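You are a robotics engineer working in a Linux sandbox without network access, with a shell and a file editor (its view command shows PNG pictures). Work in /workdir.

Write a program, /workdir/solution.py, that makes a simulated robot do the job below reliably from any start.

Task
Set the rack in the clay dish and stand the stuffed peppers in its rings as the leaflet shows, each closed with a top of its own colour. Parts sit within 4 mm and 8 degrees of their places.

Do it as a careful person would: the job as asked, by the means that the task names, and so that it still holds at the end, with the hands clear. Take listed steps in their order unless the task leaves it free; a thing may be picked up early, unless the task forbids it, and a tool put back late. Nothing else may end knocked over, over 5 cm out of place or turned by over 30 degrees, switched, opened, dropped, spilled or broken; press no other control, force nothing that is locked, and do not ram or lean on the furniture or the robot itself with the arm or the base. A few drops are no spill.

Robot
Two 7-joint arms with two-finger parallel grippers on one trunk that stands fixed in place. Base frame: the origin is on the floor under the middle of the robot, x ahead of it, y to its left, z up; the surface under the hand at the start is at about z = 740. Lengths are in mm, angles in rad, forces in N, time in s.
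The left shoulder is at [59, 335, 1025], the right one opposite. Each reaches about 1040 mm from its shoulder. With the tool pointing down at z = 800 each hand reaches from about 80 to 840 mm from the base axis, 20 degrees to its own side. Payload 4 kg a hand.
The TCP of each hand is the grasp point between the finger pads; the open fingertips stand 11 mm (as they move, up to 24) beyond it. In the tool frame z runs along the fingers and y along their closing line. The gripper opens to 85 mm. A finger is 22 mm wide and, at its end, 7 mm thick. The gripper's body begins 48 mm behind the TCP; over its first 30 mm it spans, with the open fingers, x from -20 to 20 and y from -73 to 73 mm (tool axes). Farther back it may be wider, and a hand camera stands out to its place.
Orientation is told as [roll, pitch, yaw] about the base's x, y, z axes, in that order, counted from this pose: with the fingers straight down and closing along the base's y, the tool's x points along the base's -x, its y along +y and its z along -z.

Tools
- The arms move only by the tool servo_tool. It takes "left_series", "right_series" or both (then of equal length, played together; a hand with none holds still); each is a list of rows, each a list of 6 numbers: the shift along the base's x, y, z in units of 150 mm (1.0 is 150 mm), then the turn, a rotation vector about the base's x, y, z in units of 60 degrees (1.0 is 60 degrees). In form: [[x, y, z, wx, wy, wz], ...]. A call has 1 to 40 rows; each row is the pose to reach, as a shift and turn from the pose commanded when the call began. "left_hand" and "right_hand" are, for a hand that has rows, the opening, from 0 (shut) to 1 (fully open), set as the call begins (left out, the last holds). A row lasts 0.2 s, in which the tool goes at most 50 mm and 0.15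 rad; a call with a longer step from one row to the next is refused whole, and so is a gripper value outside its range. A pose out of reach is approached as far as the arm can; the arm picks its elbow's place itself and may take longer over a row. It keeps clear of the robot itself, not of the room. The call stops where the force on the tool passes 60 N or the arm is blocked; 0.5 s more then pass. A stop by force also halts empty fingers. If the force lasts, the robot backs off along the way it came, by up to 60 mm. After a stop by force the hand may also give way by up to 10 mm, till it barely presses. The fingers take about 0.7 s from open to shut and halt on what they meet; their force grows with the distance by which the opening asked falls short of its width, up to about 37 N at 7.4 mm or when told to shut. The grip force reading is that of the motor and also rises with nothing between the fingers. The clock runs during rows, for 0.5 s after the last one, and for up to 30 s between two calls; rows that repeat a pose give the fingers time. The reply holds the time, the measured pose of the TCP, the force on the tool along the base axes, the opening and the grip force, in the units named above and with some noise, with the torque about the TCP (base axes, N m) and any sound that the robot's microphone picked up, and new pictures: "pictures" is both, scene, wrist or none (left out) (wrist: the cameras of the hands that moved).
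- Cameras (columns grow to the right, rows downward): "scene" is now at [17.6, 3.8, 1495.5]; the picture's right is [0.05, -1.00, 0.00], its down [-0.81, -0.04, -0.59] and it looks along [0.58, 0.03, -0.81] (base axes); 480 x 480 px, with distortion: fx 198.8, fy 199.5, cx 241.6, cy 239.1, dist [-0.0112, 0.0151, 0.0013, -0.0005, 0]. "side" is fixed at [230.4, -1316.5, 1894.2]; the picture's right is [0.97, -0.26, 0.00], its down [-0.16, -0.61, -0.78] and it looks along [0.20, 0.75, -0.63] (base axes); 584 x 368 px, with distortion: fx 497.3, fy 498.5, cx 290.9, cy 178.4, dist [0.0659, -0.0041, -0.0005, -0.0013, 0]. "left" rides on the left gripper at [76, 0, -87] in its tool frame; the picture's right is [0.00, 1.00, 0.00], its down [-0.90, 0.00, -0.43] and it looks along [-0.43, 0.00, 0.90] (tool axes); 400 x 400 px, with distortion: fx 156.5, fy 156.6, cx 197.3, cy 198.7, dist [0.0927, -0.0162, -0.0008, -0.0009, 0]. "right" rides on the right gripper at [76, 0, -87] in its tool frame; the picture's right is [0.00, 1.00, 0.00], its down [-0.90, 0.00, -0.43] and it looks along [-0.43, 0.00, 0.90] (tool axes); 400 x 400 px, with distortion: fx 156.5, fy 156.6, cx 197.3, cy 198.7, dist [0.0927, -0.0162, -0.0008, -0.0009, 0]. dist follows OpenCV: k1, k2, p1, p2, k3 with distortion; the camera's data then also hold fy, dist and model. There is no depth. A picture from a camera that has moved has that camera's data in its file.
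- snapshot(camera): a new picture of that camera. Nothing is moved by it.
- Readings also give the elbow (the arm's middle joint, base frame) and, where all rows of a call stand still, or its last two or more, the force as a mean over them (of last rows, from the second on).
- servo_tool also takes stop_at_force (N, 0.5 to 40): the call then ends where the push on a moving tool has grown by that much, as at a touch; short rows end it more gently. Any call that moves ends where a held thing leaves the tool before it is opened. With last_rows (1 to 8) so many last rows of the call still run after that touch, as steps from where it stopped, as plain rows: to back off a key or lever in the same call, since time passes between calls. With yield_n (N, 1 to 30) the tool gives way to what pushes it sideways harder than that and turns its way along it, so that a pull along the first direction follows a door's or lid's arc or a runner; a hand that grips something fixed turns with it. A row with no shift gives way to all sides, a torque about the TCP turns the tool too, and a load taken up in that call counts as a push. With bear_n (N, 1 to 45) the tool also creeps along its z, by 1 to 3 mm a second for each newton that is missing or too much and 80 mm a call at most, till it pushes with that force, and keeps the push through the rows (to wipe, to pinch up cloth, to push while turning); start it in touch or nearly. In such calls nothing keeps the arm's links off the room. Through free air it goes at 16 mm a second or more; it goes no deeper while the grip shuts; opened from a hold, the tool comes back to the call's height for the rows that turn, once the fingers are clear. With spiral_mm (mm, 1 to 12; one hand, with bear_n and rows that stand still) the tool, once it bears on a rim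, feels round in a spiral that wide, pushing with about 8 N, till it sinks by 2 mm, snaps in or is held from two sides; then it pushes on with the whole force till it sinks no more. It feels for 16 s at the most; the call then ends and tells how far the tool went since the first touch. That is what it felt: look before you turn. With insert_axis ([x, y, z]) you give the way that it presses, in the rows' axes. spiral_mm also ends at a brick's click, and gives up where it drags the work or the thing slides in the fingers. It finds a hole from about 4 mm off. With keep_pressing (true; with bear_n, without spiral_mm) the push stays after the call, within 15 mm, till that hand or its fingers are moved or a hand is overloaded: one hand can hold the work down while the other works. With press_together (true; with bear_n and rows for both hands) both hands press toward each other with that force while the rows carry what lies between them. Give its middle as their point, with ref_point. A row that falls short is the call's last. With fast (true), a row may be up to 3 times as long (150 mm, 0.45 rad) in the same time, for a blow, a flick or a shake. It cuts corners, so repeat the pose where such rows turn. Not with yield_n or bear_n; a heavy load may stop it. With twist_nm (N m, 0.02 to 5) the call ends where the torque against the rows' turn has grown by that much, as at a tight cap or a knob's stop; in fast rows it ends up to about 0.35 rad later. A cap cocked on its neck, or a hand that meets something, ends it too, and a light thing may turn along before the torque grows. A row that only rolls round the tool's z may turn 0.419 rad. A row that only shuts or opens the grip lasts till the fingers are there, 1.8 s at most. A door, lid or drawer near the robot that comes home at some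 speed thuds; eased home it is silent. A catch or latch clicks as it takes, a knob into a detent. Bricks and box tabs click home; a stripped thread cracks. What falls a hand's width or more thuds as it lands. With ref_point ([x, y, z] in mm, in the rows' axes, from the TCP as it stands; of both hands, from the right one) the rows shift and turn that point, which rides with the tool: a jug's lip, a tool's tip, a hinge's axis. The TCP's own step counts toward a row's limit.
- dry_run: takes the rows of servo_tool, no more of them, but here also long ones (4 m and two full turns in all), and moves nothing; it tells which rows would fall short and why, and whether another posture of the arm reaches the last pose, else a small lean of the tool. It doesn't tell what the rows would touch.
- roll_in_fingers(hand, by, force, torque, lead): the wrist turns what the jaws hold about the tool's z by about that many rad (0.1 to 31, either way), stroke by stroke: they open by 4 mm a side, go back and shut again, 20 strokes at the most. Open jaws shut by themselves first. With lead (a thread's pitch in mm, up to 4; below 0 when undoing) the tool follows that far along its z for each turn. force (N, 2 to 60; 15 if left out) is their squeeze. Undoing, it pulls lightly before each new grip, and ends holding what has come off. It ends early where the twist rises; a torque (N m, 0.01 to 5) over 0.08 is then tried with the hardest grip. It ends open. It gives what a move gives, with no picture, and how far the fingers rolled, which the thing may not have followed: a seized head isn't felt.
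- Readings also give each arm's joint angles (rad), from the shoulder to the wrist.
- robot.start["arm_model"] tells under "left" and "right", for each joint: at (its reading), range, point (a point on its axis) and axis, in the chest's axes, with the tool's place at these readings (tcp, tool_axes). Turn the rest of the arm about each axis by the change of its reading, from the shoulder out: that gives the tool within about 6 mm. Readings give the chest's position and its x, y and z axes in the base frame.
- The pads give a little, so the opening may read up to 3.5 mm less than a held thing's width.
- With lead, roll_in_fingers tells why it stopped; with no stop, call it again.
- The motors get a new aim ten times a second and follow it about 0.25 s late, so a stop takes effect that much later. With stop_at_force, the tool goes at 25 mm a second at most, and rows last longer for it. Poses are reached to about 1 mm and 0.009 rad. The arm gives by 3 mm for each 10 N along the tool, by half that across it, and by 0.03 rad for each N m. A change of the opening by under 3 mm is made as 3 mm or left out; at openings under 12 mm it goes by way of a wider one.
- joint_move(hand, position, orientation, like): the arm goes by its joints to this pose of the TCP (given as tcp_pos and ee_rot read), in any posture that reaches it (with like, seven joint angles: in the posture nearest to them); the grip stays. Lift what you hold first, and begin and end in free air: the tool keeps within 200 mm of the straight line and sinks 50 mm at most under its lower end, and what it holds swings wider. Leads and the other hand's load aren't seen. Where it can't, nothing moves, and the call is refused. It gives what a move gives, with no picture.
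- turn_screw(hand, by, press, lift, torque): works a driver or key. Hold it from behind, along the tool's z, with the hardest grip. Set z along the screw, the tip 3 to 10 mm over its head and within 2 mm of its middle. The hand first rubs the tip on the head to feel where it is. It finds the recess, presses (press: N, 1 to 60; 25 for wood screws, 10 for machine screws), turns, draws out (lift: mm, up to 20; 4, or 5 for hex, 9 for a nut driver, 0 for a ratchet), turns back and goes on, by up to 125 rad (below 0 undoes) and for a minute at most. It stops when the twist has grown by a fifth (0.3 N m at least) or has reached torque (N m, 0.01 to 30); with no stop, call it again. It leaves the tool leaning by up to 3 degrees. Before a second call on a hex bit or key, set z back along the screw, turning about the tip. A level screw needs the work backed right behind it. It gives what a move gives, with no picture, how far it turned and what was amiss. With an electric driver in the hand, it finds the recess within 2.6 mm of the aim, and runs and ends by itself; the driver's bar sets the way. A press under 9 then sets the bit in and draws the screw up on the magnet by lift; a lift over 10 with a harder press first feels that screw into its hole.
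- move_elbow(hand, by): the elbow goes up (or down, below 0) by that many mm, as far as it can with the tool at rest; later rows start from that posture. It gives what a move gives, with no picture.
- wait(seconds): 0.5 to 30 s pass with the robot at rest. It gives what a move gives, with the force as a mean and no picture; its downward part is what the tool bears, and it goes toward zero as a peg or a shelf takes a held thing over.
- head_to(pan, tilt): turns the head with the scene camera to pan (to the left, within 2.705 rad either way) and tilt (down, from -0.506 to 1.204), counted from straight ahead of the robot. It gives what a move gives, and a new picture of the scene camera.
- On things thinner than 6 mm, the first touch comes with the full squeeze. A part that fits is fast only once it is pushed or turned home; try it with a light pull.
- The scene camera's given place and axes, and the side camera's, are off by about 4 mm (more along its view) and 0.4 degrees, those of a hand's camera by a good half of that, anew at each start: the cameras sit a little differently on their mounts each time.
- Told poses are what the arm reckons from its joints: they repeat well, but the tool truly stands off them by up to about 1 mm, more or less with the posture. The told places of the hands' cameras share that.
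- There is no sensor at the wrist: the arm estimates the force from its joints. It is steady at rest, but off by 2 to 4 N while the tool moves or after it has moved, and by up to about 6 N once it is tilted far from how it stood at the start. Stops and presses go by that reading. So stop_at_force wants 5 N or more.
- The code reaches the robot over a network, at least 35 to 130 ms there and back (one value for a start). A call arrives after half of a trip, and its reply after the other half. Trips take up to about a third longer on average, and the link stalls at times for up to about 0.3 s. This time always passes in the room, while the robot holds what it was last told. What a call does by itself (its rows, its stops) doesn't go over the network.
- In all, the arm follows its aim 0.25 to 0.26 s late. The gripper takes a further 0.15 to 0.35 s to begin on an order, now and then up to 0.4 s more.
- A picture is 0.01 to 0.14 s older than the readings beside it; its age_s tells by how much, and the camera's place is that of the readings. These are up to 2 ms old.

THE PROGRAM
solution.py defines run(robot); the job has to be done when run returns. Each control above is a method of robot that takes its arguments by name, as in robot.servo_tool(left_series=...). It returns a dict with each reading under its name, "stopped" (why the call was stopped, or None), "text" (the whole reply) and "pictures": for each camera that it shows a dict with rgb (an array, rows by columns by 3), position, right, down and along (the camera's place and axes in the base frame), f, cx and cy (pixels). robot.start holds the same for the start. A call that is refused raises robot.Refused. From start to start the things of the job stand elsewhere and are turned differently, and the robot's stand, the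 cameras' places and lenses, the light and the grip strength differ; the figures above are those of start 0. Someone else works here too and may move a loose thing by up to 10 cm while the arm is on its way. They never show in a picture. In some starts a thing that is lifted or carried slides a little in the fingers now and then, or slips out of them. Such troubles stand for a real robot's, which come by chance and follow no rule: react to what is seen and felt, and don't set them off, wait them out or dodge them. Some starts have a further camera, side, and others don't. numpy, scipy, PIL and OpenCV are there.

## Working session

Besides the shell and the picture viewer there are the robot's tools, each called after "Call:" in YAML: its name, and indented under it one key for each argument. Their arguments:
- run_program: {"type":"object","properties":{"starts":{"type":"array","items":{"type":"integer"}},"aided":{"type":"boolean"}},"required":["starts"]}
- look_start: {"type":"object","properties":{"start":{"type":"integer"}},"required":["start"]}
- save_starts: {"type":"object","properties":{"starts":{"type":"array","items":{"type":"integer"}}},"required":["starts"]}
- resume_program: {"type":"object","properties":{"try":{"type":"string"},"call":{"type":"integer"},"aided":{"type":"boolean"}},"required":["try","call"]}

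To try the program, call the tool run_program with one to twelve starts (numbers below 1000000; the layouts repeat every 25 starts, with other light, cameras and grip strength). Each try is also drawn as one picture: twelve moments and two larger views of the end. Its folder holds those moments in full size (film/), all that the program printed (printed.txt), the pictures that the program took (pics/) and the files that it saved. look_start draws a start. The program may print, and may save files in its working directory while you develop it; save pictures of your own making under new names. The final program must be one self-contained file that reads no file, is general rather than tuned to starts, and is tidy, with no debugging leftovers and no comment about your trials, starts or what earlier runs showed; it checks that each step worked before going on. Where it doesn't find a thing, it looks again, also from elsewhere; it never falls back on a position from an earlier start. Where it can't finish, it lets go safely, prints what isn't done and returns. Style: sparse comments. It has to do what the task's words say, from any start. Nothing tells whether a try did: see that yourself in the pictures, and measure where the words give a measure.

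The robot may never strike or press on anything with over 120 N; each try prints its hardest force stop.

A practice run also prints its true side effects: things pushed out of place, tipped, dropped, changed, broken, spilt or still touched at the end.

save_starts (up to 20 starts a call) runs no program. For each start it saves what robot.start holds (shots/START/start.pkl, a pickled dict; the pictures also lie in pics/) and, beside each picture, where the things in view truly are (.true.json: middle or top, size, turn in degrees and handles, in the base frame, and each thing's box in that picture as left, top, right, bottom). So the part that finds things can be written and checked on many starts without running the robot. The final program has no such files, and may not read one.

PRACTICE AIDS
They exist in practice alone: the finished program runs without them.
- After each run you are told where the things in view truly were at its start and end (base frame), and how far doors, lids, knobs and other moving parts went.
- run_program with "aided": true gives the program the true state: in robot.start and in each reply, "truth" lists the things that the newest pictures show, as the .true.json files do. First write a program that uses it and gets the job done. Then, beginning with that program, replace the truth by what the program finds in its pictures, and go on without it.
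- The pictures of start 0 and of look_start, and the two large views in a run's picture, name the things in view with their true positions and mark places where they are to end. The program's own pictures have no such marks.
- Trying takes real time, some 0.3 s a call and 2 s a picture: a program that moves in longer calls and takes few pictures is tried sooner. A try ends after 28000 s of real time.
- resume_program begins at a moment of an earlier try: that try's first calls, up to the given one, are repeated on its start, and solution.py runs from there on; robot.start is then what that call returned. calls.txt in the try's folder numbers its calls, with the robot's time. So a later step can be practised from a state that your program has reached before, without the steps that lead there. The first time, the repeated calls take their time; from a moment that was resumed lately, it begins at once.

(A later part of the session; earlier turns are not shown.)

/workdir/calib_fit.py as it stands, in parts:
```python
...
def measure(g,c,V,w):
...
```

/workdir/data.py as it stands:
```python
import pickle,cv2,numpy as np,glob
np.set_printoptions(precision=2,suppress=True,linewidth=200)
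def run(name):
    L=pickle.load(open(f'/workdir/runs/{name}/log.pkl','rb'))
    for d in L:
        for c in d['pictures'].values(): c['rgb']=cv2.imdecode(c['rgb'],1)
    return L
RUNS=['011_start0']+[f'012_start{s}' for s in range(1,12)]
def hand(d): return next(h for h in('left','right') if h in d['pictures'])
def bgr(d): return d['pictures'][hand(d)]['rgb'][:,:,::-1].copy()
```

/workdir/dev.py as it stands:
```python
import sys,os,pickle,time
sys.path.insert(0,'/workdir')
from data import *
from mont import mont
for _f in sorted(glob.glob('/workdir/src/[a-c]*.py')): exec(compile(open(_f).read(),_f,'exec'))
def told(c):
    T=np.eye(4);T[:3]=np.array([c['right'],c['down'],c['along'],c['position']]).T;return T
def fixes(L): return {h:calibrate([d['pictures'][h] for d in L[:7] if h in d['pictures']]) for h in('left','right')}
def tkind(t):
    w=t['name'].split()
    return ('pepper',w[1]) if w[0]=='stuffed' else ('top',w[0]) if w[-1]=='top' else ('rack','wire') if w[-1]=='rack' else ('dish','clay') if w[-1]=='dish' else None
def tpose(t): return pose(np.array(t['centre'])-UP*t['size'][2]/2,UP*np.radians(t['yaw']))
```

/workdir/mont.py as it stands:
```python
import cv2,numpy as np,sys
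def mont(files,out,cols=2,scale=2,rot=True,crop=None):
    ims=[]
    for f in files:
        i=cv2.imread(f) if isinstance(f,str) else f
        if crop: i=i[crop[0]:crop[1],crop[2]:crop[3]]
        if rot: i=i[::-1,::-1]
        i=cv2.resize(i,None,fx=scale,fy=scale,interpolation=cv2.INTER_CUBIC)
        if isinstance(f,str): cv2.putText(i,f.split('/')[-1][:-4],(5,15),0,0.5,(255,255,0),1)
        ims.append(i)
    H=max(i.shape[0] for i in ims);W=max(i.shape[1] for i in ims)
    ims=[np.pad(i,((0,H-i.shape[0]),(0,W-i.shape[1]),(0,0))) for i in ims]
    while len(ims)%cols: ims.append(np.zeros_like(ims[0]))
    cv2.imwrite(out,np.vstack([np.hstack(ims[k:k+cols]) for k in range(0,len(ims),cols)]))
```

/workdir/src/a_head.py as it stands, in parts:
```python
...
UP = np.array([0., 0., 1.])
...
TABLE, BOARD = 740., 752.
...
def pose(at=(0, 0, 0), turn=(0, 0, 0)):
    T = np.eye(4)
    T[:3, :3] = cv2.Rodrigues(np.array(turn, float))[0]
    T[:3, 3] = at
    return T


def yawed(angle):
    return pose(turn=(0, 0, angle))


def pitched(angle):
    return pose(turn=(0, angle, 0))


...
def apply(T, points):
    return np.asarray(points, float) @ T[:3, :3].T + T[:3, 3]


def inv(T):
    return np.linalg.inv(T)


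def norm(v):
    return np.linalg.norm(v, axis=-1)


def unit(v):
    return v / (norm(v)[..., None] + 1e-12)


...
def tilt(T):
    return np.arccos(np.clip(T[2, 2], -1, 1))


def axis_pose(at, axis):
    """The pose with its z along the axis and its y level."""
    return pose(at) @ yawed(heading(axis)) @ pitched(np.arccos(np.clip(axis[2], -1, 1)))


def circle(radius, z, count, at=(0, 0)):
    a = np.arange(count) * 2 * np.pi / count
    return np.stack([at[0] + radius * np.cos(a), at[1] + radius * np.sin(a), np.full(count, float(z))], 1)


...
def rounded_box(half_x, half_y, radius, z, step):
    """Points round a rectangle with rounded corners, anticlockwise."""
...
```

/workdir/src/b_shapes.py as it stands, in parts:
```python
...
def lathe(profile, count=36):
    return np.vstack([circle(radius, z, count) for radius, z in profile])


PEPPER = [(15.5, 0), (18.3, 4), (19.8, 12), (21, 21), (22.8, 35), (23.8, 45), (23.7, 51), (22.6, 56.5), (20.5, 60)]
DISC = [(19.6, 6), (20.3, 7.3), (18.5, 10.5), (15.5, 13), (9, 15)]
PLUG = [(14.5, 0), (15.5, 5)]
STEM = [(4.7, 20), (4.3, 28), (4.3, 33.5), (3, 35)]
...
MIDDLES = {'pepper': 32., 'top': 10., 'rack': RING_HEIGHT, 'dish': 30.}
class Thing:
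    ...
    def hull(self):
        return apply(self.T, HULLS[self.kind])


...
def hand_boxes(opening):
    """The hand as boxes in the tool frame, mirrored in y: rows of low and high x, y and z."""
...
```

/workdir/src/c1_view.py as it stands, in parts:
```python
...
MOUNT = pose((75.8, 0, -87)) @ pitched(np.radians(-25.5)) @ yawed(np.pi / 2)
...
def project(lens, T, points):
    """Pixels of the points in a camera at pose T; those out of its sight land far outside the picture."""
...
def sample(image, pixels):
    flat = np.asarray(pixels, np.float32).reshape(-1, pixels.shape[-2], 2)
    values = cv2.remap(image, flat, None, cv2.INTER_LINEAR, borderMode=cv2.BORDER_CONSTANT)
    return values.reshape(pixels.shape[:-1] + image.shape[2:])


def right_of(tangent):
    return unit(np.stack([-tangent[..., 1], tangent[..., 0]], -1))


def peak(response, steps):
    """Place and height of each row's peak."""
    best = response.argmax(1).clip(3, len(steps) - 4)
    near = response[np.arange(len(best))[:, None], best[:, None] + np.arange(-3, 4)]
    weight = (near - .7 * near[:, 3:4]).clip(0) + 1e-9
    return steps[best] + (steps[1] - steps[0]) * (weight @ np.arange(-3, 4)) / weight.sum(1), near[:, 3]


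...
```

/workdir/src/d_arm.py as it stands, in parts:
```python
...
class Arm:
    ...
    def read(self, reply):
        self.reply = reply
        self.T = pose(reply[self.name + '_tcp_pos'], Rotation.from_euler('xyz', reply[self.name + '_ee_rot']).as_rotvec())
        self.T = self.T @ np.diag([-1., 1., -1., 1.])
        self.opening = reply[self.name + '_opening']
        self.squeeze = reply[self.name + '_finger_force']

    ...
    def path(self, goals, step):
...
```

```bash
cd /workdir; cat > /tmp/cs.py <<'E'
import sys;sys.path.insert(0,'/workdir')
from dev import *
from collections import defaultdict
out={}
for s,r in enumerate(RUNS):
    L=run(r);F=fixes(L);S=defaultdict(list)
    for d in L:
        if d['tag'] not in('survey','dish','look1','after'): continue
        h=hand(d);c=d['pictures'][h];T=told(c)@F[h]
        def add(k,P):
            u=project(c,T,P);ok=(u[:,0]>5)&(u[:,0]<395)&(u[:,1]>5)&(u[:,1]<195)
            if ok.any(): S[k].append(sample(c['rgb'],u[ok]))
        for t in d['truth']:
            k=tkind(t)
            if t['tilt']>2: continue
            P=tpose(t)
            if not k:
                continue
            e=unit((T[:3,3]-P[:3,3])*(1,1,0));dist=norm((T[:3,3]-P[:3,3])[:2]);hgt=T[2,3]-P[2,3]
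            if k[0]=='pepper' and P[2,3]<755:
                add(k[1],P[:3,3]+circle(21,58,12));add('fill',P[:3,3]+circle(7,56,6))
                if dist>.5*hgt and dist<hgt: add(k[1],P[:3,3]+e*23+UP*np.array([[35],[42],[50]]))
            if k[0]=='top' and dist<.6*hgt:
                q=circle(14,13,12);q=q[q[:,:2]@e[:2]>-5];add(k[1],P[:3,3]+q);add('stem'+('G' if k[1]=='green' else ''),P[:3,3]+UP*np.array([[28],[32]]))
            if k[0]=='dish' and d['tag'] in('survey','dish'):
                add('rim',apply(P,rounded_box(115,103,18,40,15)));add('floor',apply(P,circle(50,7,20)))
                add('board',P[:3,3]+circle(8,0,6,(135,0)));add('table',P[:3,3]+circle(15,-12,6,(-215,0)))
    out[s]={k:np.vstack(v) for k,v in S.items()}
pickle.dump(out,open('/tmp/cs.pkl','wb'))
def hsv(x):
    h=cv2.cvtColor(x[None].astype(np.float32)/255,cv2.COLOR_RGB2HSV)[0];h[:,0]=(h[:,0]+90)%360-90;h[:,1:]*=100;return h
for k in('red','rim','floor','board','table','fill','yellow','stem','green'):
    print(k)
    for j,n in enumerate('HSV'):
        print(' ',n,' '.join('%3d/%3d/%3d'%tuple(np.percentile(hsv(out[s][k])[:,j],[10,50,90])) if k in out[s] else '-' for s in out))
E
python /tmp/cs.py
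```

```text
red
  H   3/  6/ 13   3/  5/ 12   4/  8/ 15   4/  6/ 16   4/ 10/ 15   5/  9/ 15   3/  5/ 13   3/  7/ 13   5/  8/ 14   4/  8/ 14   4/  7/ 14   3/  8/ 15
  S  62/ 78/ 87  61/ 75/ 86  60/ 79/ 91  64/ 78/ 86  59/ 69/ 87  60/ 73/ 88  62/ 77/ 88  54/ 68/ 83  56/ 72/ 90  59/ 70/ 85  61/ 77/ 87  61/ 75/ 91
  V  46/ 58/ 69  56/ 73/ 85  44/ 65/ 76  52/ 69/ 78  56/ 75/ 94  44/ 55/ 69  61/ 75/ 87  45/ 58/ 69  53/ 65/ 77  48/ 61/ 69  45/ 61/ 94  44/ 56/ 67
rim
  H  14/ 16/ 17  13/ 15/ 16  15/ 16/ 17  15/ 17/ 21  15/ 16/ 20  14/ 16/ 20  14/ 16/ 18  13/ 15/ 18  16/ 17/ 21  14/ 16/ 19  15/ 17/ 20  14/ 16/ 18
  S  51/ 61/ 66  52/ 59/ 66  56/ 63/ 69  56/ 62/ 66  54/ 61/ 66  49/ 60/ 69  50/ 62/ 69  49/ 55/ 61  54/ 60/ 66  51/ 56/ 63  47/ 63/ 69  50/ 63/ 69
  V  55/ 66/ 72  65/ 78/ 89  52/ 61/ 69  54/ 61/ 69  67/ 75/ 84  44/ 50/ 62  57/ 67/ 77  51/ 58/ 67  61/ 67/ 75  54/ 61/ 72  38/ 48/ 87  47/ 59/ 70
floor
  H  10/ 16/ 17  12/ 15/ 16  15/ 15/ 17  14/ 16/ 19  15/ 16/ 17  14/ 16/ 17  15/ 16/ 17  12/ 14/ 15  15/ 17/ 18  14/ 15/ 15  15/ 17/ 18  15/ 16/ 17
  S  28/ 57/ 64  38/ 52/ 60  31/ 55/ 71  36/ 58/ 65  55/ 62/ 66  48/ 67/ 71  52/ 58/ 65  38/ 51/ 56  35/ 54/ 65  37/ 45/ 58  52/ 67/ 74  58/ 62/ 67
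  V  66/ 73/ 88  78/ 88/ 98  64/ 68/ 85  61/ 66/ 81  72/ 79/ 93  45/ 52/ 63  69/ 76/ 85  55/ 63/ 73  67/ 78/ 87  66/ 76/ 89  37/ 49/ 85  61/ 66/ 73
board
  H  22/ 27/ 28  20/ 25/ 26  19/ 27/ 28  25/ 28/ 29  15/ 16/ 19  14/ 15/ 16  22/ 26/ 26  19/ 28/ 30  15/ 16/ 18  21/ 26/ 28  14/ 16/ 19  20/ 27/ 33
  S  34/ 46/ 56  41/ 47/ 54  41/ 46/ 54  46/ 49/ 54  54/ 65/ 78  61/ 68/ 78  33/ 50/ 56  36/ 39/ 50  52/ 63/ 73  40/ 45/ 52  51/ 66/ 76  29/ 51/ 59
  V  58/ 61/ 66  60/ 67/ 82  52/ 55/ 61  49/ 52/ 59  50/ 72/ 84  41/ 48/ 57  54/ 61/ 69  45/ 50/ 54  46/ 63/ 76  47/ 59/ 62  33/ 42/ 52  48/ 56/ 70
table
  H  31/ 32/ 33  40/ 51/ 59  29/ 31/ 33  32/ 33/ 35  34/ 46/ 62  31/ 32/ 33  35/ 35/ 36  32/ 33/ 35  37/ 41/ 51  59/ 59/ 62  50/ 56/ 62  31/ 32/ 32
  S  24/ 29/ 33  15/ 18/ 21  28/ 34/ 38  33/ 34/ 36  19/ 26/ 32  30/ 32/ 33  25/ 26/ 27  21/ 23/ 24  20/ 23/ 32  11/ 11/ 13   7/  8/ 11  33/ 34/ 35
  V  83/ 89/ 94  99/100/100  91/ 92/ 95  83/ 87/ 92  99/ 99/100  74/ 79/ 82  96/ 97/ 97  71/ 81/ 91  81/ 96/ 98 100/100/100  98/ 99/100  85/ 87/ 89
fill
  H  30/ 31/ 32  28/ 30/ 31  28/ 29/ 33  31/ 32/ 33  31/ 33/ 36  30/ 32/ 33  29/ 30/ 31  31/ 33/ 35  31/ 33/ 35  30/ 31/ 32  28/ 32/ 38  28/ 30/ 33
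  S  47/ 49/ 50  41/ 43/ 47  42/ 47/ 49  43/ 45/ 47  39/ 42/ 45  49/ 50/ 52  48/ 51/ 53  38/ 39/ 41  40/ 44/ 47  39/ 41/ 46  39/ 52/ 56  51/ 54/ 56
  V  61/ 70/ 81  76/ 90/ 98  79/ 89/ 94  76/ 89/ 97  76/ 94/100  61/ 70/ 77  77/ 86/ 95  61/ 68/ 75  73/ 81/ 92  75/ 85/ 93  46/ 60/ 92  58/ 64/ 71
yellow
  H  34/ 37/ 40  34/ 38/ 43  32/ 36/ 39  35/ 36/ 39  35/ 43/ 48  33/ 36/ 39  34/ 37/ 42  36/ 39/ 42  36/ 39/ 43  33/ 36/ 40  34/ 40/ 59  33/ 36/ 40
  S  68/ 83/ 94  62/ 78/ 91  65/ 79/ 97  63/ 74/ 94  59/ 75/ 89  64/ 81/ 94  58/ 79/ 95  66/ 78/ 94  58/ 76/ 94  60/ 80/ 92  26/ 76/ 94  64/ 78/ 95
  V  58/ 76/ 92  71/ 92/100  67/ 86/ 99  66/ 85/ 97  77/ 98/100  65/ 78/ 94  79/ 93/ 99  58/ 83/ 98  69/ 85/ 97  71/ 84/ 99  66/ 92/100  68/ 76/ 97
stem
  H  68/ 76/ 79  67/ 71/ 74  63/ 66/ 73  63/ 72/ 76  61/ 73/ 76  67/ 73/ 75  67/ 71/ 76  79/ 84/ 86  73/ 77/ 84  65/ 78/ 79  60/ 65/ 76  65/ 69/ 78
  S  43/ 45/ 47  43/ 45/ 48  42/ 45/ 56  44/ 45/ 48  44/ 47/ 50  45/ 47/ 50  45/ 47/ 49  41/ 43/ 48  43/ 46/ 48  41/ 47/ 49  35/ 43/ 49  45/ 47/ 48
  V  35/ 38/ 44  43/ 51/ 54  31/ 44/ 48  39/ 48/ 54  43/ 60/ 69  34/ 36/ 40  45/ 50/ 55  32/ 43/ 51  40/ 43/ 49  33/ 42/ 49  48/ 62/ 68  37/ 43/ 49
green
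  H  64/ 83/ 91  63/ 81/ 88  47/ 72/ 86  62/ 80/ 88  58/ 77/ 88  53/ 78/ 89  57/ 78/ 89  65/ 85/ 95  56/ 80/ 90  59/ 80/ 91  61/ 81/ 92  57/ 78/ 89
  S  49/ 62/ 74  44/ 61/ 75  45/ 61/ 80  49/ 63/ 77  45/ 61/ 76  44/ 61/ 77  46/ 63/ 74  37/ 53/ 70  42/ 58/ 77  44/ 57/ 73  47/ 65/ 78  47/ 62/ 79
  V  34/ 47/ 60  40/ 56/ 66  32/ 50/ 62  38/ 52/ 62  42/ 59/ 72  33/ 47/ 60  42/ 55/ 70  35/ 48/ 58  42/ 55/ 72  38/ 50/ 62  31/ 43/ 73  35/ 45/ 56
```

```bash
cd /workdir; cat >> src/c1_view.py <<'E'

COLOURS = ('red', 'green', 'yellow')


def ramp(value, low, high):
    return np.clip((value - low) / (high - low), 0, 1)


def colour_maps(rgb):
    """How surely each pixel shows each of COLOURS."""
    r, g, b = np.moveaxis(rgb + 3, -1, 0)
    red = ramp((g + 1.5 * abs(g - b)) / r, .7, .52)
    green = ramp(g / r, .98, 1.1) * ramp(b / g, .85, .72) * ramp(b / r, 1.2, 1.) * ramp(g, 18, 30)
    yellow = ramp((g - b) / r, .33, .46) * ramp(g / r - .25 * ramp(r, 200, 245), .92, .8) * ramp(r, 40, 70)
    return np.stack([red, green, yellow], -1).astype(np.float32)
E
python - <<'E'
from dev import *
ims=[]
for r,tag,k in [(10,'survey',4),(10,'survey',1),(5,'survey',5),(7,'survey',1),(8,'final',0),(4,'survey',4)]:
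    L=run(RUNS[r]);d=[d for d in L if d['tag']==tag][k]
    im=bgr(d)[0:280];rgb=cv2.GaussianBlur(im[:,:,::-1].astype(np.float32),(0,0),.6);P=colour_maps(rgb)
    m=(P[...,:1]*[0,0,255]+P[...,1:2]*[0,255,0]+P[...,2:]*[0,255,255]).clip(0,255).astype(np.uint8)
    ims+=[im,m]
mont(ims,'pics/m.png',4,1,False)
E
```

```text
(no output)
```

View /workdir/pics/m.png

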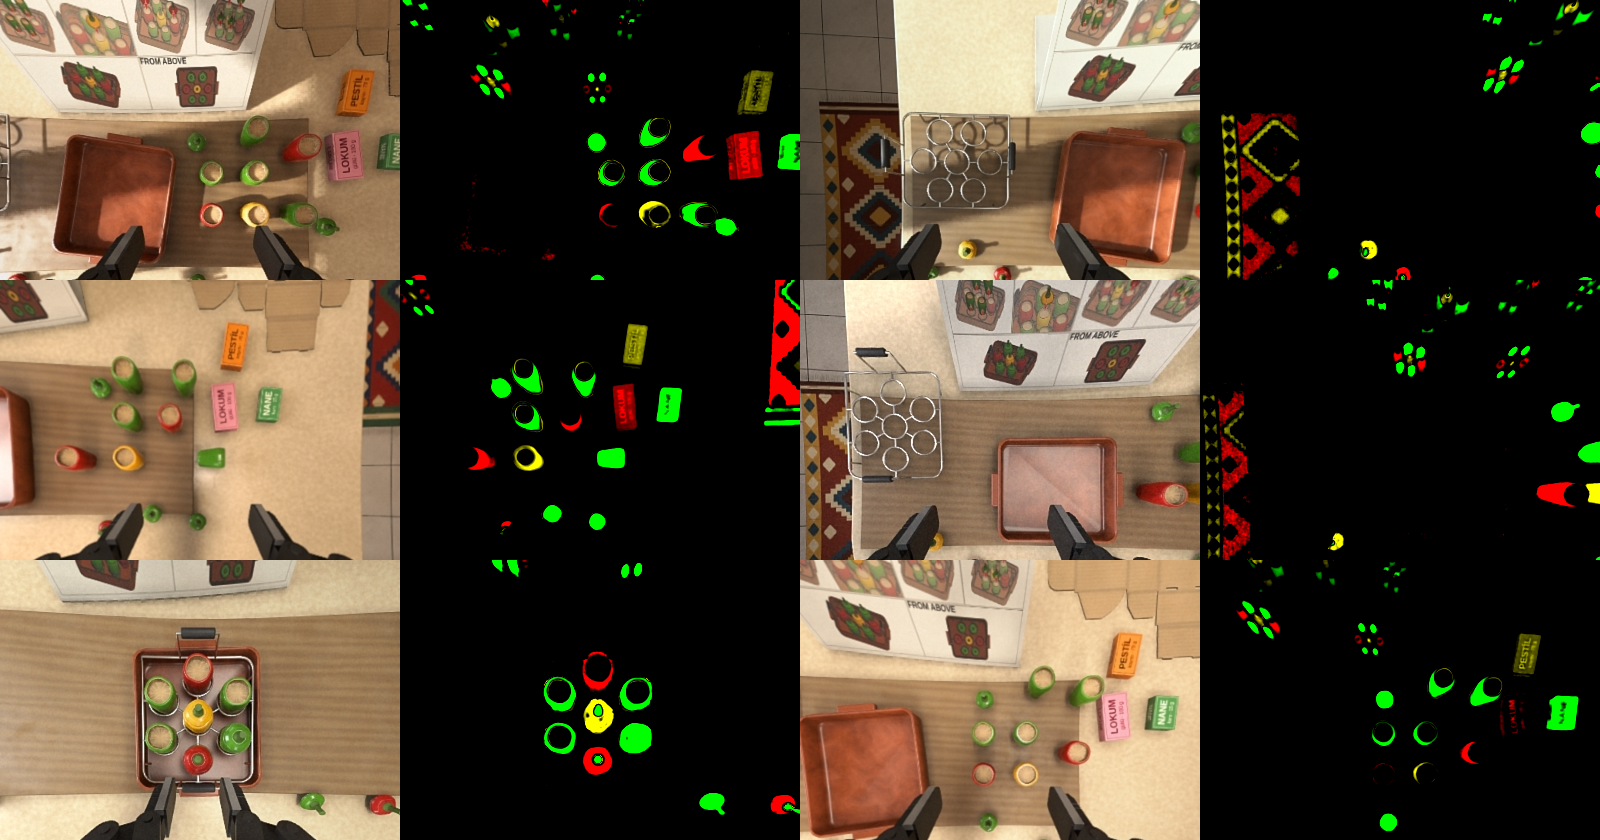

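```bash
cd /workdir; cat >> src/c1_view.py <<'E'


def paint(canvas, pixels, value, corner=0):
    cv2.fillConvexPoly(canvas, np.round((cv2.convexHull(np.float32(pixels)) - corner) * 8).astype(np.int32), value, shift=3)


class View:
    """A hand camera's picture, without the pixels that the hand hides."""

    def __init__(self, picture, correction, opening):
        self.lens = picture
        self.T = np.eye(4)
        self.T[:3] = np.array([picture[key] for key in ('right', 'down', 'along', 'position')]).T
        self.T = self.T @ correction
        self.eye = self.T[:3, 3]
        self.rgb = cv2.GaussianBlur(picture['rgb'].astype(np.float32), (0, 0), .6)
        self.maps = colour_maps(self.rgb)
        self.clear = np.pad(np.ones(np.subtract(self.rgb.shape[:2], 4), np.float32), 2)
        for box, mirror in itertools.product(hand_boxes(opening + 1)[:5], (1, -1)):
            corners = np.array(list(itertools.product(*box))) * (1.1, mirror, 1)
            paint(self.clear, project(picture, MOUNT @ correction, corners), 0)

    def project(self, points):
        return project(self.lens, self.T, points)

    def pixel_size(self, point):
        return max((point - self.eye) @ self.T[:3, 2], 30) / self.lens['f']

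    def shows(self, thing):
        """The part of the thing that lies in the picture and clear of the hand."""
        return sample(self.clear, self.project(thing.hull[::5])).mean()

E
cat > src/c2_round.py <<'E'

# ---------------------------------------------------------------- peppers and tops

BARE = len(COLOURS) + 1
PARTS = {'body': lathe(PEPPER), 'plug': lathe(PLUG, 16), 'disc': lathe(DISC), 'stem': lathe([(5.5, 16)] + STEM, 16)}


def parts(view, thing):
    """The convex parts of a pepper or top from back to front: name, label and points."""
    eye = apply(inv(thing.T), view.eye)
    label = COLOURS.index(thing.colour) + 1
    if thing.kind == 'top':
        order = [('plug', BARE), ('disc', label), ('stem', COLOURS.index('green') + 1)][::1 if eye[2] > 10 else -1]
        return [(name, mark, apply(thing.T, PARTS[name])) for name, mark in order]
    found = [('body', label, apply(thing.T, PARTS['body']))]
    if eye[2] - 60 > .35 * norm(eye[:2]):
        mouth = circle(18.3, 59.5, 36)
        mouth[(mouth[:, :2] * (eye - mouth)[:, :2]).sum(1) < 0, 2] = 55.
        found.append(('mouth', BARE, apply(thing.T, mouth)))
    return found


def draw(view, things):
    """Label and distance pictures of the peppers and tops."""
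    labels, depth = np.zeros(view.clear.shape, np.uint8), np.full(view.clear.shape, 1e4, np.float32)
    for thing in sorted((t for t in things if t.colour in COLOURS), key=lambda t: -norm(t.middle - view.eye)):
        if view.shows(thing) > 0:
            for _, label, points in parts(view, thing):
                paint(labels, view.project(points), label)
                paint(depth, view.project(points), float(norm(thing.middle - view.eye)))
    return labels, depth


def grown(mask, size):
    return cv2.dilate(mask.astype(np.uint8), cv2.getStructuringElement(cv2.MORPH_ELLIPSE, (2 * size + 1,) * 2)) > 0


class Sight:
    """A view together with the things already known to be in it."""

    def __init__(self, view, known):
        self.view = view
        labels, depth = draw(view, known)
        self.depth = cv2.erode(depth, np.ones((3, 3))) * view.clear
        self.spare = view.maps * np.stack([~grown(labels == k + 1, 2) for k in range(len(COLOURS))], -1)

    def overlap(self, thing):
        """Areas in mm2: where the thing should show its colours, where it does, and colour that spills round it."""
        view, size = self.view, self.view.pixel_size(thing.middle)
        corner = np.round(view.project(thing.middle) - 75 / size).clip(0).astype(int)
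        box = tuple(slice(corner[k], corner[k] + int(150 / size)) for k in (1, 0))
        seen = self.depth[box] > norm(thing.middle - view.eye)
        if not seen.any():
            return np.zeros(3)
        labels = np.zeros(seen.shape, np.uint8)
        for _, label, points in parts(view, thing):
            paint(labels, view.project(points), label, np.float32(corner))
        own = COLOURS.index(thing.colour)
        due = met = 0
        for k in {own, COLOURS.index('green')}:
            core = ~grown(labels != k + 1, 1) & seen
            due, met = due + core.sum(), met + view.maps[box][core, k].sum()
        around = grown(labels > 0, int(8 / size) + 1) & ~grown(labels == own + 1, 1) & seen
        return np.array([due, met, self.spare[box][around, own].sum()]) * size ** 2

    def edges(self, thing, window):
        """Outline points, their outward directions in the picture, the edge's offset in pixels and its weight."""
        view, found = self.view, []
        for name, label, points in parts(view, thing):
            if name == 'plug':
                continue
            points, normals = outline(view, points, 16 if name == 'stem' else 36)
            if name == 'mouth':
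                normals, label = -normals, COLOURS.index(thing.colour) + 1
            reach = window / view.pixel_size(thing.middle) + 2
            steps = np.arange(-reach - 3, reach + 3.01, .5)
            pixels = view.project(points)
            rays = pixels[:, None] + steps[:, None] * normals[:, None]
            rgb, colour = sample(view.rgb, rays), sample(view.maps, rays)[..., label - 1]
            light = rgb.sum(2) + 60
            change = rgb[:, 8:-4] - rgb[:, 4:-8]
            hue = rgb / light[..., None]
            contrast = .4 * norm(change) / light[:, 6:-6] + norm(hue[:, 8:-4] - hue[:, 4:-8])
            inside = np.max([colour[:, k:k - 12] for k in (0, 2, 4)], 0)
            step = (inside - (colour[:, 10:-2] + colour[:, 12:]) / 2).clip(0)
            if name == 'stem':
                step = np.maximum(step, inside * ramp(change.sum(2) / light[:, 6:-6], 0, .1))
            seen = sample(self.depth, rays) > norm(thing.middle - view.eye)
            response = contrast * step * (seen[:, 2:-10] & seen[:, 10:-2]) * np.exp(-.5 * (steps[6:-6] / reach) ** 2)
            offset, strength = peak(response, steps[6:-6])
            keep = seen[:, len(steps) // 2] & ((name != 'stem') | (apply(inv(thing.T), points)[:, 2] > 21))
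            found.append((points[keep], normals[keep], offset[keep], ramp(strength[keep], .008, .04)))
        return [np.concatenate(column) for column in zip(*found)]


def outline(view, points, count):
    """Evenly spaced points on the outline of a convex part, and their outward directions in the picture."""
    pixels = view.project(points)
    order = cv2.convexHull(np.float32(pixels), returnPoints=False)[:, 0]
    order = np.r_[order, order[0]]
    run = np.r_[0, np.cumsum(norm(np.diff(pixels[order], axis=0)) + 1e-6)]
    at = (np.arange(count) + .5) * run[-1] / count
    chosen = np.stack([np.interp(at, run, points[order, k]) for k in range(3)], 1)
    ring = view.project(chosen)
    return chosen, -right_of(np.roll(ring, -1, 0) - np.roll(ring, 1, 0))


def fit(thing, sights, windows, spread, measure=Sight.edges):
    """Moves the thing onto the edges that the pictures show; returns the share of its outline that found one.

    spread tells how far off it may be: sideways, in height, in tilt and in turn about the upright.
    """
    stiffness = 1 / np.array(spread, float)[[0, 0, 1, 2, 2, 3]] ** 2
    moved, support = np.zeros(6), 0.
    for window in windows:
        middle, rows = thing.middle, []
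        for sight in sights:
            points, normals, offset, weight = measure(sight, thing, window)
            pixels = sight.view.project(points)
            slope = np.stack([((sight.view.project(points + e) - pixels) * normals).sum(1) for e in np.eye(3)], 1)
            size = 1 / (norm(slope) + 1e-6)
            rows.append(np.c_[unit(slope), np.cross(points - middle, unit(slope)), offset * size, weight,
                              np.hypot(.5, .45 * size)])
        rows = np.vstack(rows)
        if len(rows) < 6:
            return 0.
        J, (offset, weight, noise) = rows[:, :6], rows[:, 6:].T
        change = np.zeros(6)
        for scale in (window / 2, window / 4, window / 6):
            error = offset - J @ change
            W = weight / noise ** 2 / (1 + (error / np.maximum(scale, noise)) ** 2) / 4
            change = np.linalg.solve((J.T * W) @ J + np.diag(stiffness), (J.T * W) @ offset - stiffness * moved)
        moved += change
        thing.T = pose(middle + change[:3], change[3:]) @ pose(-middle) @ thing.T
        support = np.mean(weight * (abs(offset - J @ change) < 2.2 * noise))
    return support


def likeness(thing, sights):
    due, met, spill = np.sum([sight.overlap(thing) for sight in sights], 0)
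    return met / (due + spill + 30)


def attitudes(kind):
    """Directions in which a loose pepper or top may point."""
    leans = (.7, 1.45, 2.3) if kind == 'pepper' else (.7, 1.4, 2.1)
    return [UP, -UP] + [apply(yawed(a) @ pitched(lean), UP) for lean in leans for a in np.arange(8) * np.pi / 4]


def explain(point, colour, kinds, sights):
    """The pepper or top that best explains a patch of colour at the point, and a mark for it."""
    best = (0., None)
    for kind in kinds:
        guesses = [Thing(kind, colour, axis_pose(point - axis * MIDDLES[kind], axis)) for axis in attitudes(kind)]
        marks = [likeness(guess, sights[:4]) for guess in guesses]
        if max(marks) < .25:
            continue
        for k in {0, *np.argsort(marks)[-4:]}:
            support = fit(guesses[k], sights, (12, 8, 5, 3, 2), (20, 15, .5, 1))
            best = max(best, (.6 * likeness(guesses[k], sights) + .4 * support, guesses[k]), key=lambda pair: pair[0])
    return best


def search(views, known, wanted, low, high):
    """Things of the wanted kinds and colours within a box, besides the known ones; the likeliest come first."""
    grid = np.stack(np.meshgrid(*[np.arange(a, b, 7.) for a, b in zip(low, high)], indexing='ij'), -1).reshape(-1, 1, 3)
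    pixels = [np.float32(view.project(grid)) for view in views]
    found = []
    for colour in {colour for _, colour in wanted}:
        kinds = [kind for kind in ('pepper', 'top') if (kind, colour) in wanted]
        untried, votes = np.ones(len(grid), bool), None
        for _ in range(25):
            if votes is None:
                sights = [Sight(view, known + [thing for _, thing in found]) for view in views]
                votes = vote(sights, pixels, grid, COLOURS.index(colour))
            point = grid[np.argmax(votes * untried), 0]
            if (votes * untried).max() < .3:
                break
            near = sorted((s for s in sights if s.view.shows(Thing('top', colour, pose(point))) > .5),
                          key=lambda s: norm(s.view.eye - point))
            mark, thing = explain(point, colour, kinds, near[:6]) if len(near) > 1 else (0, None)
            untried &= norm((grid[:, 0] - point) * (1, 1, .5)) > 22
            if mark > .5 and all(norm(thing.middle - other.middle) > 22 for other in known + [t for _, t in found] if other.colour in COLOURS):
                found.append((mark, thing))
                votes = None
    return sorted(found, key=lambda pair: -pair[0])


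def vote(sights, pixels, grid, channel):
    """How well the pictures agree that something of the colour, not yet known, is at each grid point."""
    total = count = 0
    for sight, at in zip(sights, pixels):
        view, rows = sight.view, at.reshape(-1, 2)
        blur = 7 * view.lens['f'] / (view.eye[2] - BOARD)
        spare = cv2.GaussianBlur(sight.spare[..., channel] * view.clear, (0, 0), blur)
        seen = map_coordinates(sight.depth, rows.T[::-1], order=0) > norm(grid[:, 0] - view.eye)
        total, count = total + seen * np.sqrt(map_coordinates(spare, rows.T[::-1], order=0)), count + seen
    return total / (count + .7) * (count > 1)

E
cat >> dev.py <<'E'
def mkview(d,F):
    h=hand(d);return View(d['pictures'][h],F[h],d[h+'_opening'])
def survey_views(L,F):
    return [View(L[0]['pictures'][h],F[h],85) for h in F]+[mkview(d,F) for d in L if d['tag']=='survey']
def truths(ds):
    return list({(t['name'],tuple(t['centre'])):t for d in ds for t in d['truth'] if tkind(t)}.values())
def boxmid(th): return apply(th.T,(0,0,{'pepper':30,'top':17.5,'rack':38.5,'dish':20}[th.kind]))
def cmp(th,T):
    c=[t for t in T if tkind(t)==(th.kind,th.colour)]
    if not c: return np.full(3,999.),0,None
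    t=min(c,key=lambda t:norm(boxmid(th)-t['centre']));return boxmid(th)-t['centre'],np.degrees(tilt(th.T))-t['tilt'],t
def overlay(view,things,scale=2,crop=None):
    im=cv2.resize(view.lens['rgb'][:,:,::-1],None,fx=scale,fy=scale,interpolation=cv2.INTER_CUBIC)
    im=(im*(.6+.4*cv2.resize(view.clear,None,fx=scale,fy=scale))[...,None]+(1-cv2.resize(view.clear,None,fx=scale,fy=scale))[...,None]*[60,0,0]).astype(np.uint8)
    for th in things:
        if th.colour in COLOURS:
            for n,l,p in parts(view,th):
                u=cv2.convexHull(np.float32((view.project(p)+.5)*scale-.5));cv2.polylines(im,[np.round(u*8).astype(np.int32)],True,(255,255,0),1,cv2.LINE_AA,3)
        else:
            for u in (view.project(th.hull)+.5)*scale-.5: cv2.circle(im,tuple(np.round(u*8).astype(int).tolist()),5,(255,0,255),-1,cv2.LINE_AA,3)
    if crop is not None:
        u=(view.project(crop[0])*scale).astype(int);r=int(crop[1]*scale);im=np.pad(im,((r,r),(r,r),(0,0)));u=u.clip(0,400*scale);im=im[u[1]:u[1]+2*r,u[0]:u[0]+2*r]
    return im
E
cat > /tmp/t1.py <<'E'
import sys;sys.path.insert(0,'/workdir')
from dev import *
W={(k,c) for k in('pepper','top') for c in COLOURS}
for s in map(int,sys.argv[1:]):
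    L=run(RUNS[s]);F=fixes(L);V=survey_views(L,F);T=truths(L[:8]);t0=time.time()
    found=search(V,[],W,(380,-640,748),(950,720,795))
    good=[];bad=[];used=set()
    for m,th in found:
        e,dt,t=cmp(th,T)
        if norm(e)<12:
            good.append((m,norm(e),abs(dt)));used.add(id(t))
            if norm(e)>3 or abs(dt)>7 or m<.7: print('    ',th,round(m,2),e,round(dt),t['tilt'],t['centre'])
        else: bad.append(f'{th} {m:.2f} {np.round(th.middle)}')
    g=np.array(good);print(s,'%.1fs'%(time.time()-t0),len(good),'min mark %.2f'%g[:,0].min(),'err',g[:,1:].mean(0),'false',bad,'missed',[(t['name'],t['centre']) for t in T if id(t) not in used and tkind(t)[1] in COLOURS])
E
python /tmp/t1.py 0 5 10
```

```text
     green top 0.94 [0.18 3.79 1.68] 20 0 [521.0, -223.0, 769.0]
     green top 0.92 [ 0.72 -1.11 -1.62] 8 0 [486.0, 106.0, 757.0]
     yellow top 0.8 [ 0.5   1.57 -2.9 ] 1 0 [487.0, 380.0, 757.0]
     red pepper 0.66 [ 1.38 -0.05  0.34] 5 0 [809.0, -326.0, 782.0]
0 10.5s 14 min mark 0.66 err [1.91 4.94] false ['green pepper 0.89 [ 777. -511.  744.]', 'green pepper 0.70 [ 756. -509.  748.]', 'yellow pepper 0.54 [ 893. -430.  757.]'] missed []
     green top 0.96 [-3.28  0.7  -0.82] 11 0 [573.0, -299.0, 769.0]
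     green pepper 0.95 [-0.23 -2.62 -6.58] -8 83 [699.0, -431.0, 762.0]
     green top 0.94 [-1.91 -1.19  0.28] 12 0 [552.0, -401.0, 757.0]
     red pepper 0.66 [ 0.45  1.34 -1.48] 4 0 [775.0, -345.0, 782.0]
     red top 0.54 [-1.72  2.95 -2.29] 16 0 [539.0, 408.0, 757.0]
5 8.6s 13 min mark 0.54 err [2.74 6.35] false ['green pepper 0.82 [ 836. -562.  744.]', 'green pepper 0.68 [ 802. -554.  758.]', 'yellow pepper 0.57 [ 945. -481.  752.]', 'red pepper 0.54 [ 825. -454.  759.]', 'red pepper 0.52 [ 796. -465.  754.]'] missed [('red pepper top', [537.0, -195.0, 757.0])]
     green top 0.96 [ 0.43  0.96 -4.82] 2 34 [503.0, 349.0, 762.0]
     green top 0.92 [-1.83  0.95  0.85] 7 0 [483.0, -196.0, 757.0]
     yellow top 0.72 [-0.01  1.44 -7.71] 17 0 [558.0, 266.0, 769.0]
     red top 0.69 [-0.52 -0.32 -3.58] 4 0 [496.0, 189.0, 757.0]
     green pepper 0.65 [1.34 0.81 0.61] 6 0 [807.0, -310.0, 782.0]
     red pepper 0.64 [ 0.2   2.02 -1.98] 5 0 [643.0, -225.0, 782.0]
     red top 0.63 [-0.56 -2.74 -1.4 ] 6 11 [500.0, -420.0, 760.0]
     yellow pepper 0.62 [-0.25 -1.05 -0.67] 3 0 [643.0, -310.0, 782.0]
10 11.0s 14 min mark 0.62 err [2.82 5.54] false ['green pepper 0.81 [ 766. -608.  753.]', 'red pepper 0.60 [ 763. -507.  761.]', 'red top 0.54 [ 813. -516.  747.]', 'red pepper 0.54 [ 737. -517.  743.]'] missed []
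```

```bash
cd /workdir; python - <<'E'
from dev import *
def hsv(x):
    h=cv2.cvtColor(x[None].astype(np.float32)/255,cv2.COLOR_RGB2HSV)[0];h[:,0]=(h[:,0]+90)%360-90;h[:,1:]*=100;return h
for s in range(12):
    L=run(RUNS[s]);F=fixes(L);V=survey_views(L,F);T=truths(L[:8])
    d=[t for t in T if tkind(t)[0]=='rack'][0]
    o={0:(0,0),1:(0,50),2:(0,0),3:(0,0),4:(0,-50),5:(50,-50),6:(0,100),7:(0,0),8:(0,100),9:(0,100),10:(0,-100),11:(0,100)}[s]
    v=V[-1];out=[]
    for c in [(770,-510,762),(765,-408,765),(885,-430,765)]:
        P=np.array(c)+(*o,0)+np.vstack([circle(r,0,12) for r in(4,8,12,16)])
        x=hsv(sample(v.rgb,v.project(P)));out.append('%4d/%4d/%4d s%3d'%(*np.percentile(x[:,0],[10,50,90]),np.median(x[:,1])))
    things=[Thing(*tkind(t),tpose(t)) for t in T if t['tilt']<2 and tkind(t)[1] in COLOURS]
    for k in range(3):
        X=np.vstack([v.rgb[~grown(draw(v,things)[0]!=k+1,2)&(v.clear>0)] for v in V]);x=hsv(X)
        out.append('| %3d/%3d/%3d s%3d/%3d'%(*np.percentile(x[:,0],[5,50,95]),*np.percentile(x[:,1],[10,50])))
    print(s,*out)
E
```

```text
0   80/  98/ 103 s 37   -2/  -1/   0 s 39   24/  26/  27 s 86 |   3/  6/ 13 s 72/ 87 |  70/ 85/ 92 s 50/ 69 |  32/ 36/ 40 s 76/ 91
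1   92/ 101/ 105 s 32   -6/  -5/  -4 s 34   26/  27/  28 s 78 |   3/  7/ 13 s 70/ 85 |  64/ 82/ 89 s 54/ 71 |  30/ 36/ 44 s 78/ 93
2   75/  90/  96 s 35    0/   0/   2 s 37   23/  25/  26 s 81 |   4/  7/ 14 s 75/ 86 |  55/ 77/ 87 s 59/ 74 |  31/ 36/ 39 s 75/ 92
3   88/  99/ 103 s 37    0/   0/   1 s 34   26/  27/  28 s 84 |   4/  7/ 12 s 68/ 83 |  68/ 82/ 88 s 56/ 71 |  30/ 35/ 40 s 80/ 94
4   95/ 101/ 104 s 36   -4/  -3/  -3 s 29   28/  29/  29 s 75 |   5/  7/ 14 s 72/ 86 |  62/ 82/ 88 s 52/ 68 |  30/ 38/ 50 s 63/ 82
5   74/  93/ 100 s 38   -1/   0/   0 s 43   26/  27/  27 s 88 |   4/  6/ 12 s 72/ 87 |  65/ 84/ 91 s 54/ 69 |  34/ 38/ 41 s 78/ 93
6   78/  89/  93 s 29   -1/   0/   0 s 38   27/  28/  31 s 80 |   3/  6/ 12 s 73/ 87 |  61/ 82/ 90 s 54/ 72 |  32/ 36/ 43 s 74/ 92
7   97/ 111/ 116 s 30  -12/ -11/ -10 s 34   25/  26/  27 s 79 |   2/  6/ 13 s 69/ 84 |  76/ 90/ 96 s 47/ 63 |  34/ 38/ 41 s 73/ 89
8   97/ 104/ 107 s 26   -7/  -7/  -6 s 33   28/  29/  30 s 76 |   4/  7/ 12 s 75/ 87 |  69/ 84/ 91 s 57/ 75 |  32/ 38/ 42 s 74/ 93
9   80/  88/  94 s 29   -3/  -3/  -1 s 39   26/  27/  27 s 83 |   3/  7/ 14 s 72/ 85 |  59/ 81/ 90 s 54/ 70 |  29/ 35/ 39 s 74/ 89
10   66/  91/  99 s 41    0/   1/   2 s 47   23/  25/  26 s 88 |   4/  6/ 14 s 71/ 87 |  64/ 83/ 91 s 55/ 73 |  35/ 48/ 65 s 26/ 62
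11   75/  88/  96 s 34    0/   1/   2 s 41   24/  26/  27 s 86 |   3/  7/ 12 s 82/ 92 |  67/ 82/ 89 s 50/ 72 |  33/ 37/ 40 s 79/ 96
```

```bash
cd /workdir; python - <<'E'
s=open('src/c1_view.py').read()
s=s.replace('''    """How surely each pixel shows each of COLOURS."""''','''    """How surely each pixel shows each of COLOURS: in any shade, and as vividly as a pepper's skin."""''')
s=s.replace('''    return np.stack([red, green, yellow], -1).astype(np.float32)''','''    maps = np.stack([red, green, yellow], -1)
    vivid = np.stack([ramp(b / r, .56, .42), ramp(b / g, .6, .47), ramp((g - b) / np.maximum(r - b, 1), .48, .55)], -1)
    return np.float32(maps), np.float32(maps * vivid)''')
s=s.replace("self.maps = colour_maps","self.maps, self.vivid = colour_maps")
open('src/c1_view.py','w').write(s)
s=open('src/c2_round.py').read()
s=s.replace("self.spare = view.maps *","self.spare = view.vivid *")
s=s.replace('''        for k in {own, COLOURS.index('green')}:
            core = ~grown(labels != k + 1, 1) & seen
            due, met = due + core.sum(), met + view.maps[box][core, k].sum()
        around = grown(labels > 0, int(8 / size) + 1) & ~grown(labels == own + 1, 1) & seen
''','''        for label, shown in ((own + 1, view.vivid[box][..., own]), (STALK, view.maps[box][..., GREEN])):
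            core = ~grown(labels != label, 1) & seen
            due, met = due + core.sum(), met + shown[core].sum()
        around = grown(labels > 0, int(8 / size) + 1) & ~grown((labels > 0) & (labels != BARE), 1) & seen
''')
s=s.replace("BARE = len(COLOURS) + 1","GREEN = COLOURS.index('green')\nSTALK, BARE = 4, 5")
s=s.replace("('stem', COLOURS.index('green') + 1)","('stem', STALK)")
s=s.replace("for name, label, points in parts(view, thing):\n            if name == 'plug'","for name, _, points in parts(view, thing):\n            if name == 'plug'")
s=s.replace("normals, label = -normals, COLOURS.index(thing.colour) + 1","normals = -normals")
s=s.replace("rgb, colour = sample(view.rgb, rays), sample(view.maps, rays)[..., label - 1]","rgb = sample(view.rgb, rays)\n            colour = sample(view.maps, rays)[..., GREEN if name == 'stem' else COLOURS.index(thing.colour)]")
s=s.replace("~grown(labels == k + 1, 2)","~grown((labels == k + 1) | (labels == STALK), 2)")
open('src/c2_round.py','w').write(s)
E
cat > /tmp/t2.py <<'E'
import sys;sys.path.insert(0,'/workdir')
from dev import *
ims=[]
for s,col,kind,p in [(0,'green','top',(521,-223,762)),(5,'green','pepper',(699,-431,762)),(10,'yellow','top',(558,266,762)),(5,'red','top',(539,408,750)),(5,'red','top',(537,-195,750))]:
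    L=run(RUNS[s]);F=fixes(L);V=survey_views(L,F);p=np.array(p,float)
    S=sorted((Sight(v,[]) for v in V if v.shows(Thing('top',col,pose(p)))>.5),key=lambda s:norm(s.view.eye-p))[:6]
    m,th=explain(p,col,[kind],S);print(m,len(S),th and (th.middle,np.degrees(tilt(th.T))))
    row=[overlay(x.view,[th] if th else [],5,(p,24)) for x in S];ims+=row+[np.zeros_like(row[0])]*(6-len(row))
mont(ims,'pics/m.png',6,1,False)
E
python /tmp/t2.py
```

```text
0.914742344780496 3 (array([ 521.18, -223.98,  763.16]), np.float64(11.771421737176112))
0.9306527822495447 2 (array([ 699.09, -435.14,  756.85]), np.float64(75.8321830043966))
0.7244386497480628 3 (array([559.7 , 263.4 , 749.57]), np.float64(43.64011562097363))
0.5427848393313395 3 (array([537.56, 408.92, 747.8 ]), np.float64(15.525546692013174))
0.6463290350931792 4 (array([ 536.55, -193.64,  749.77]), np.float64(5.4473449026589496))
```

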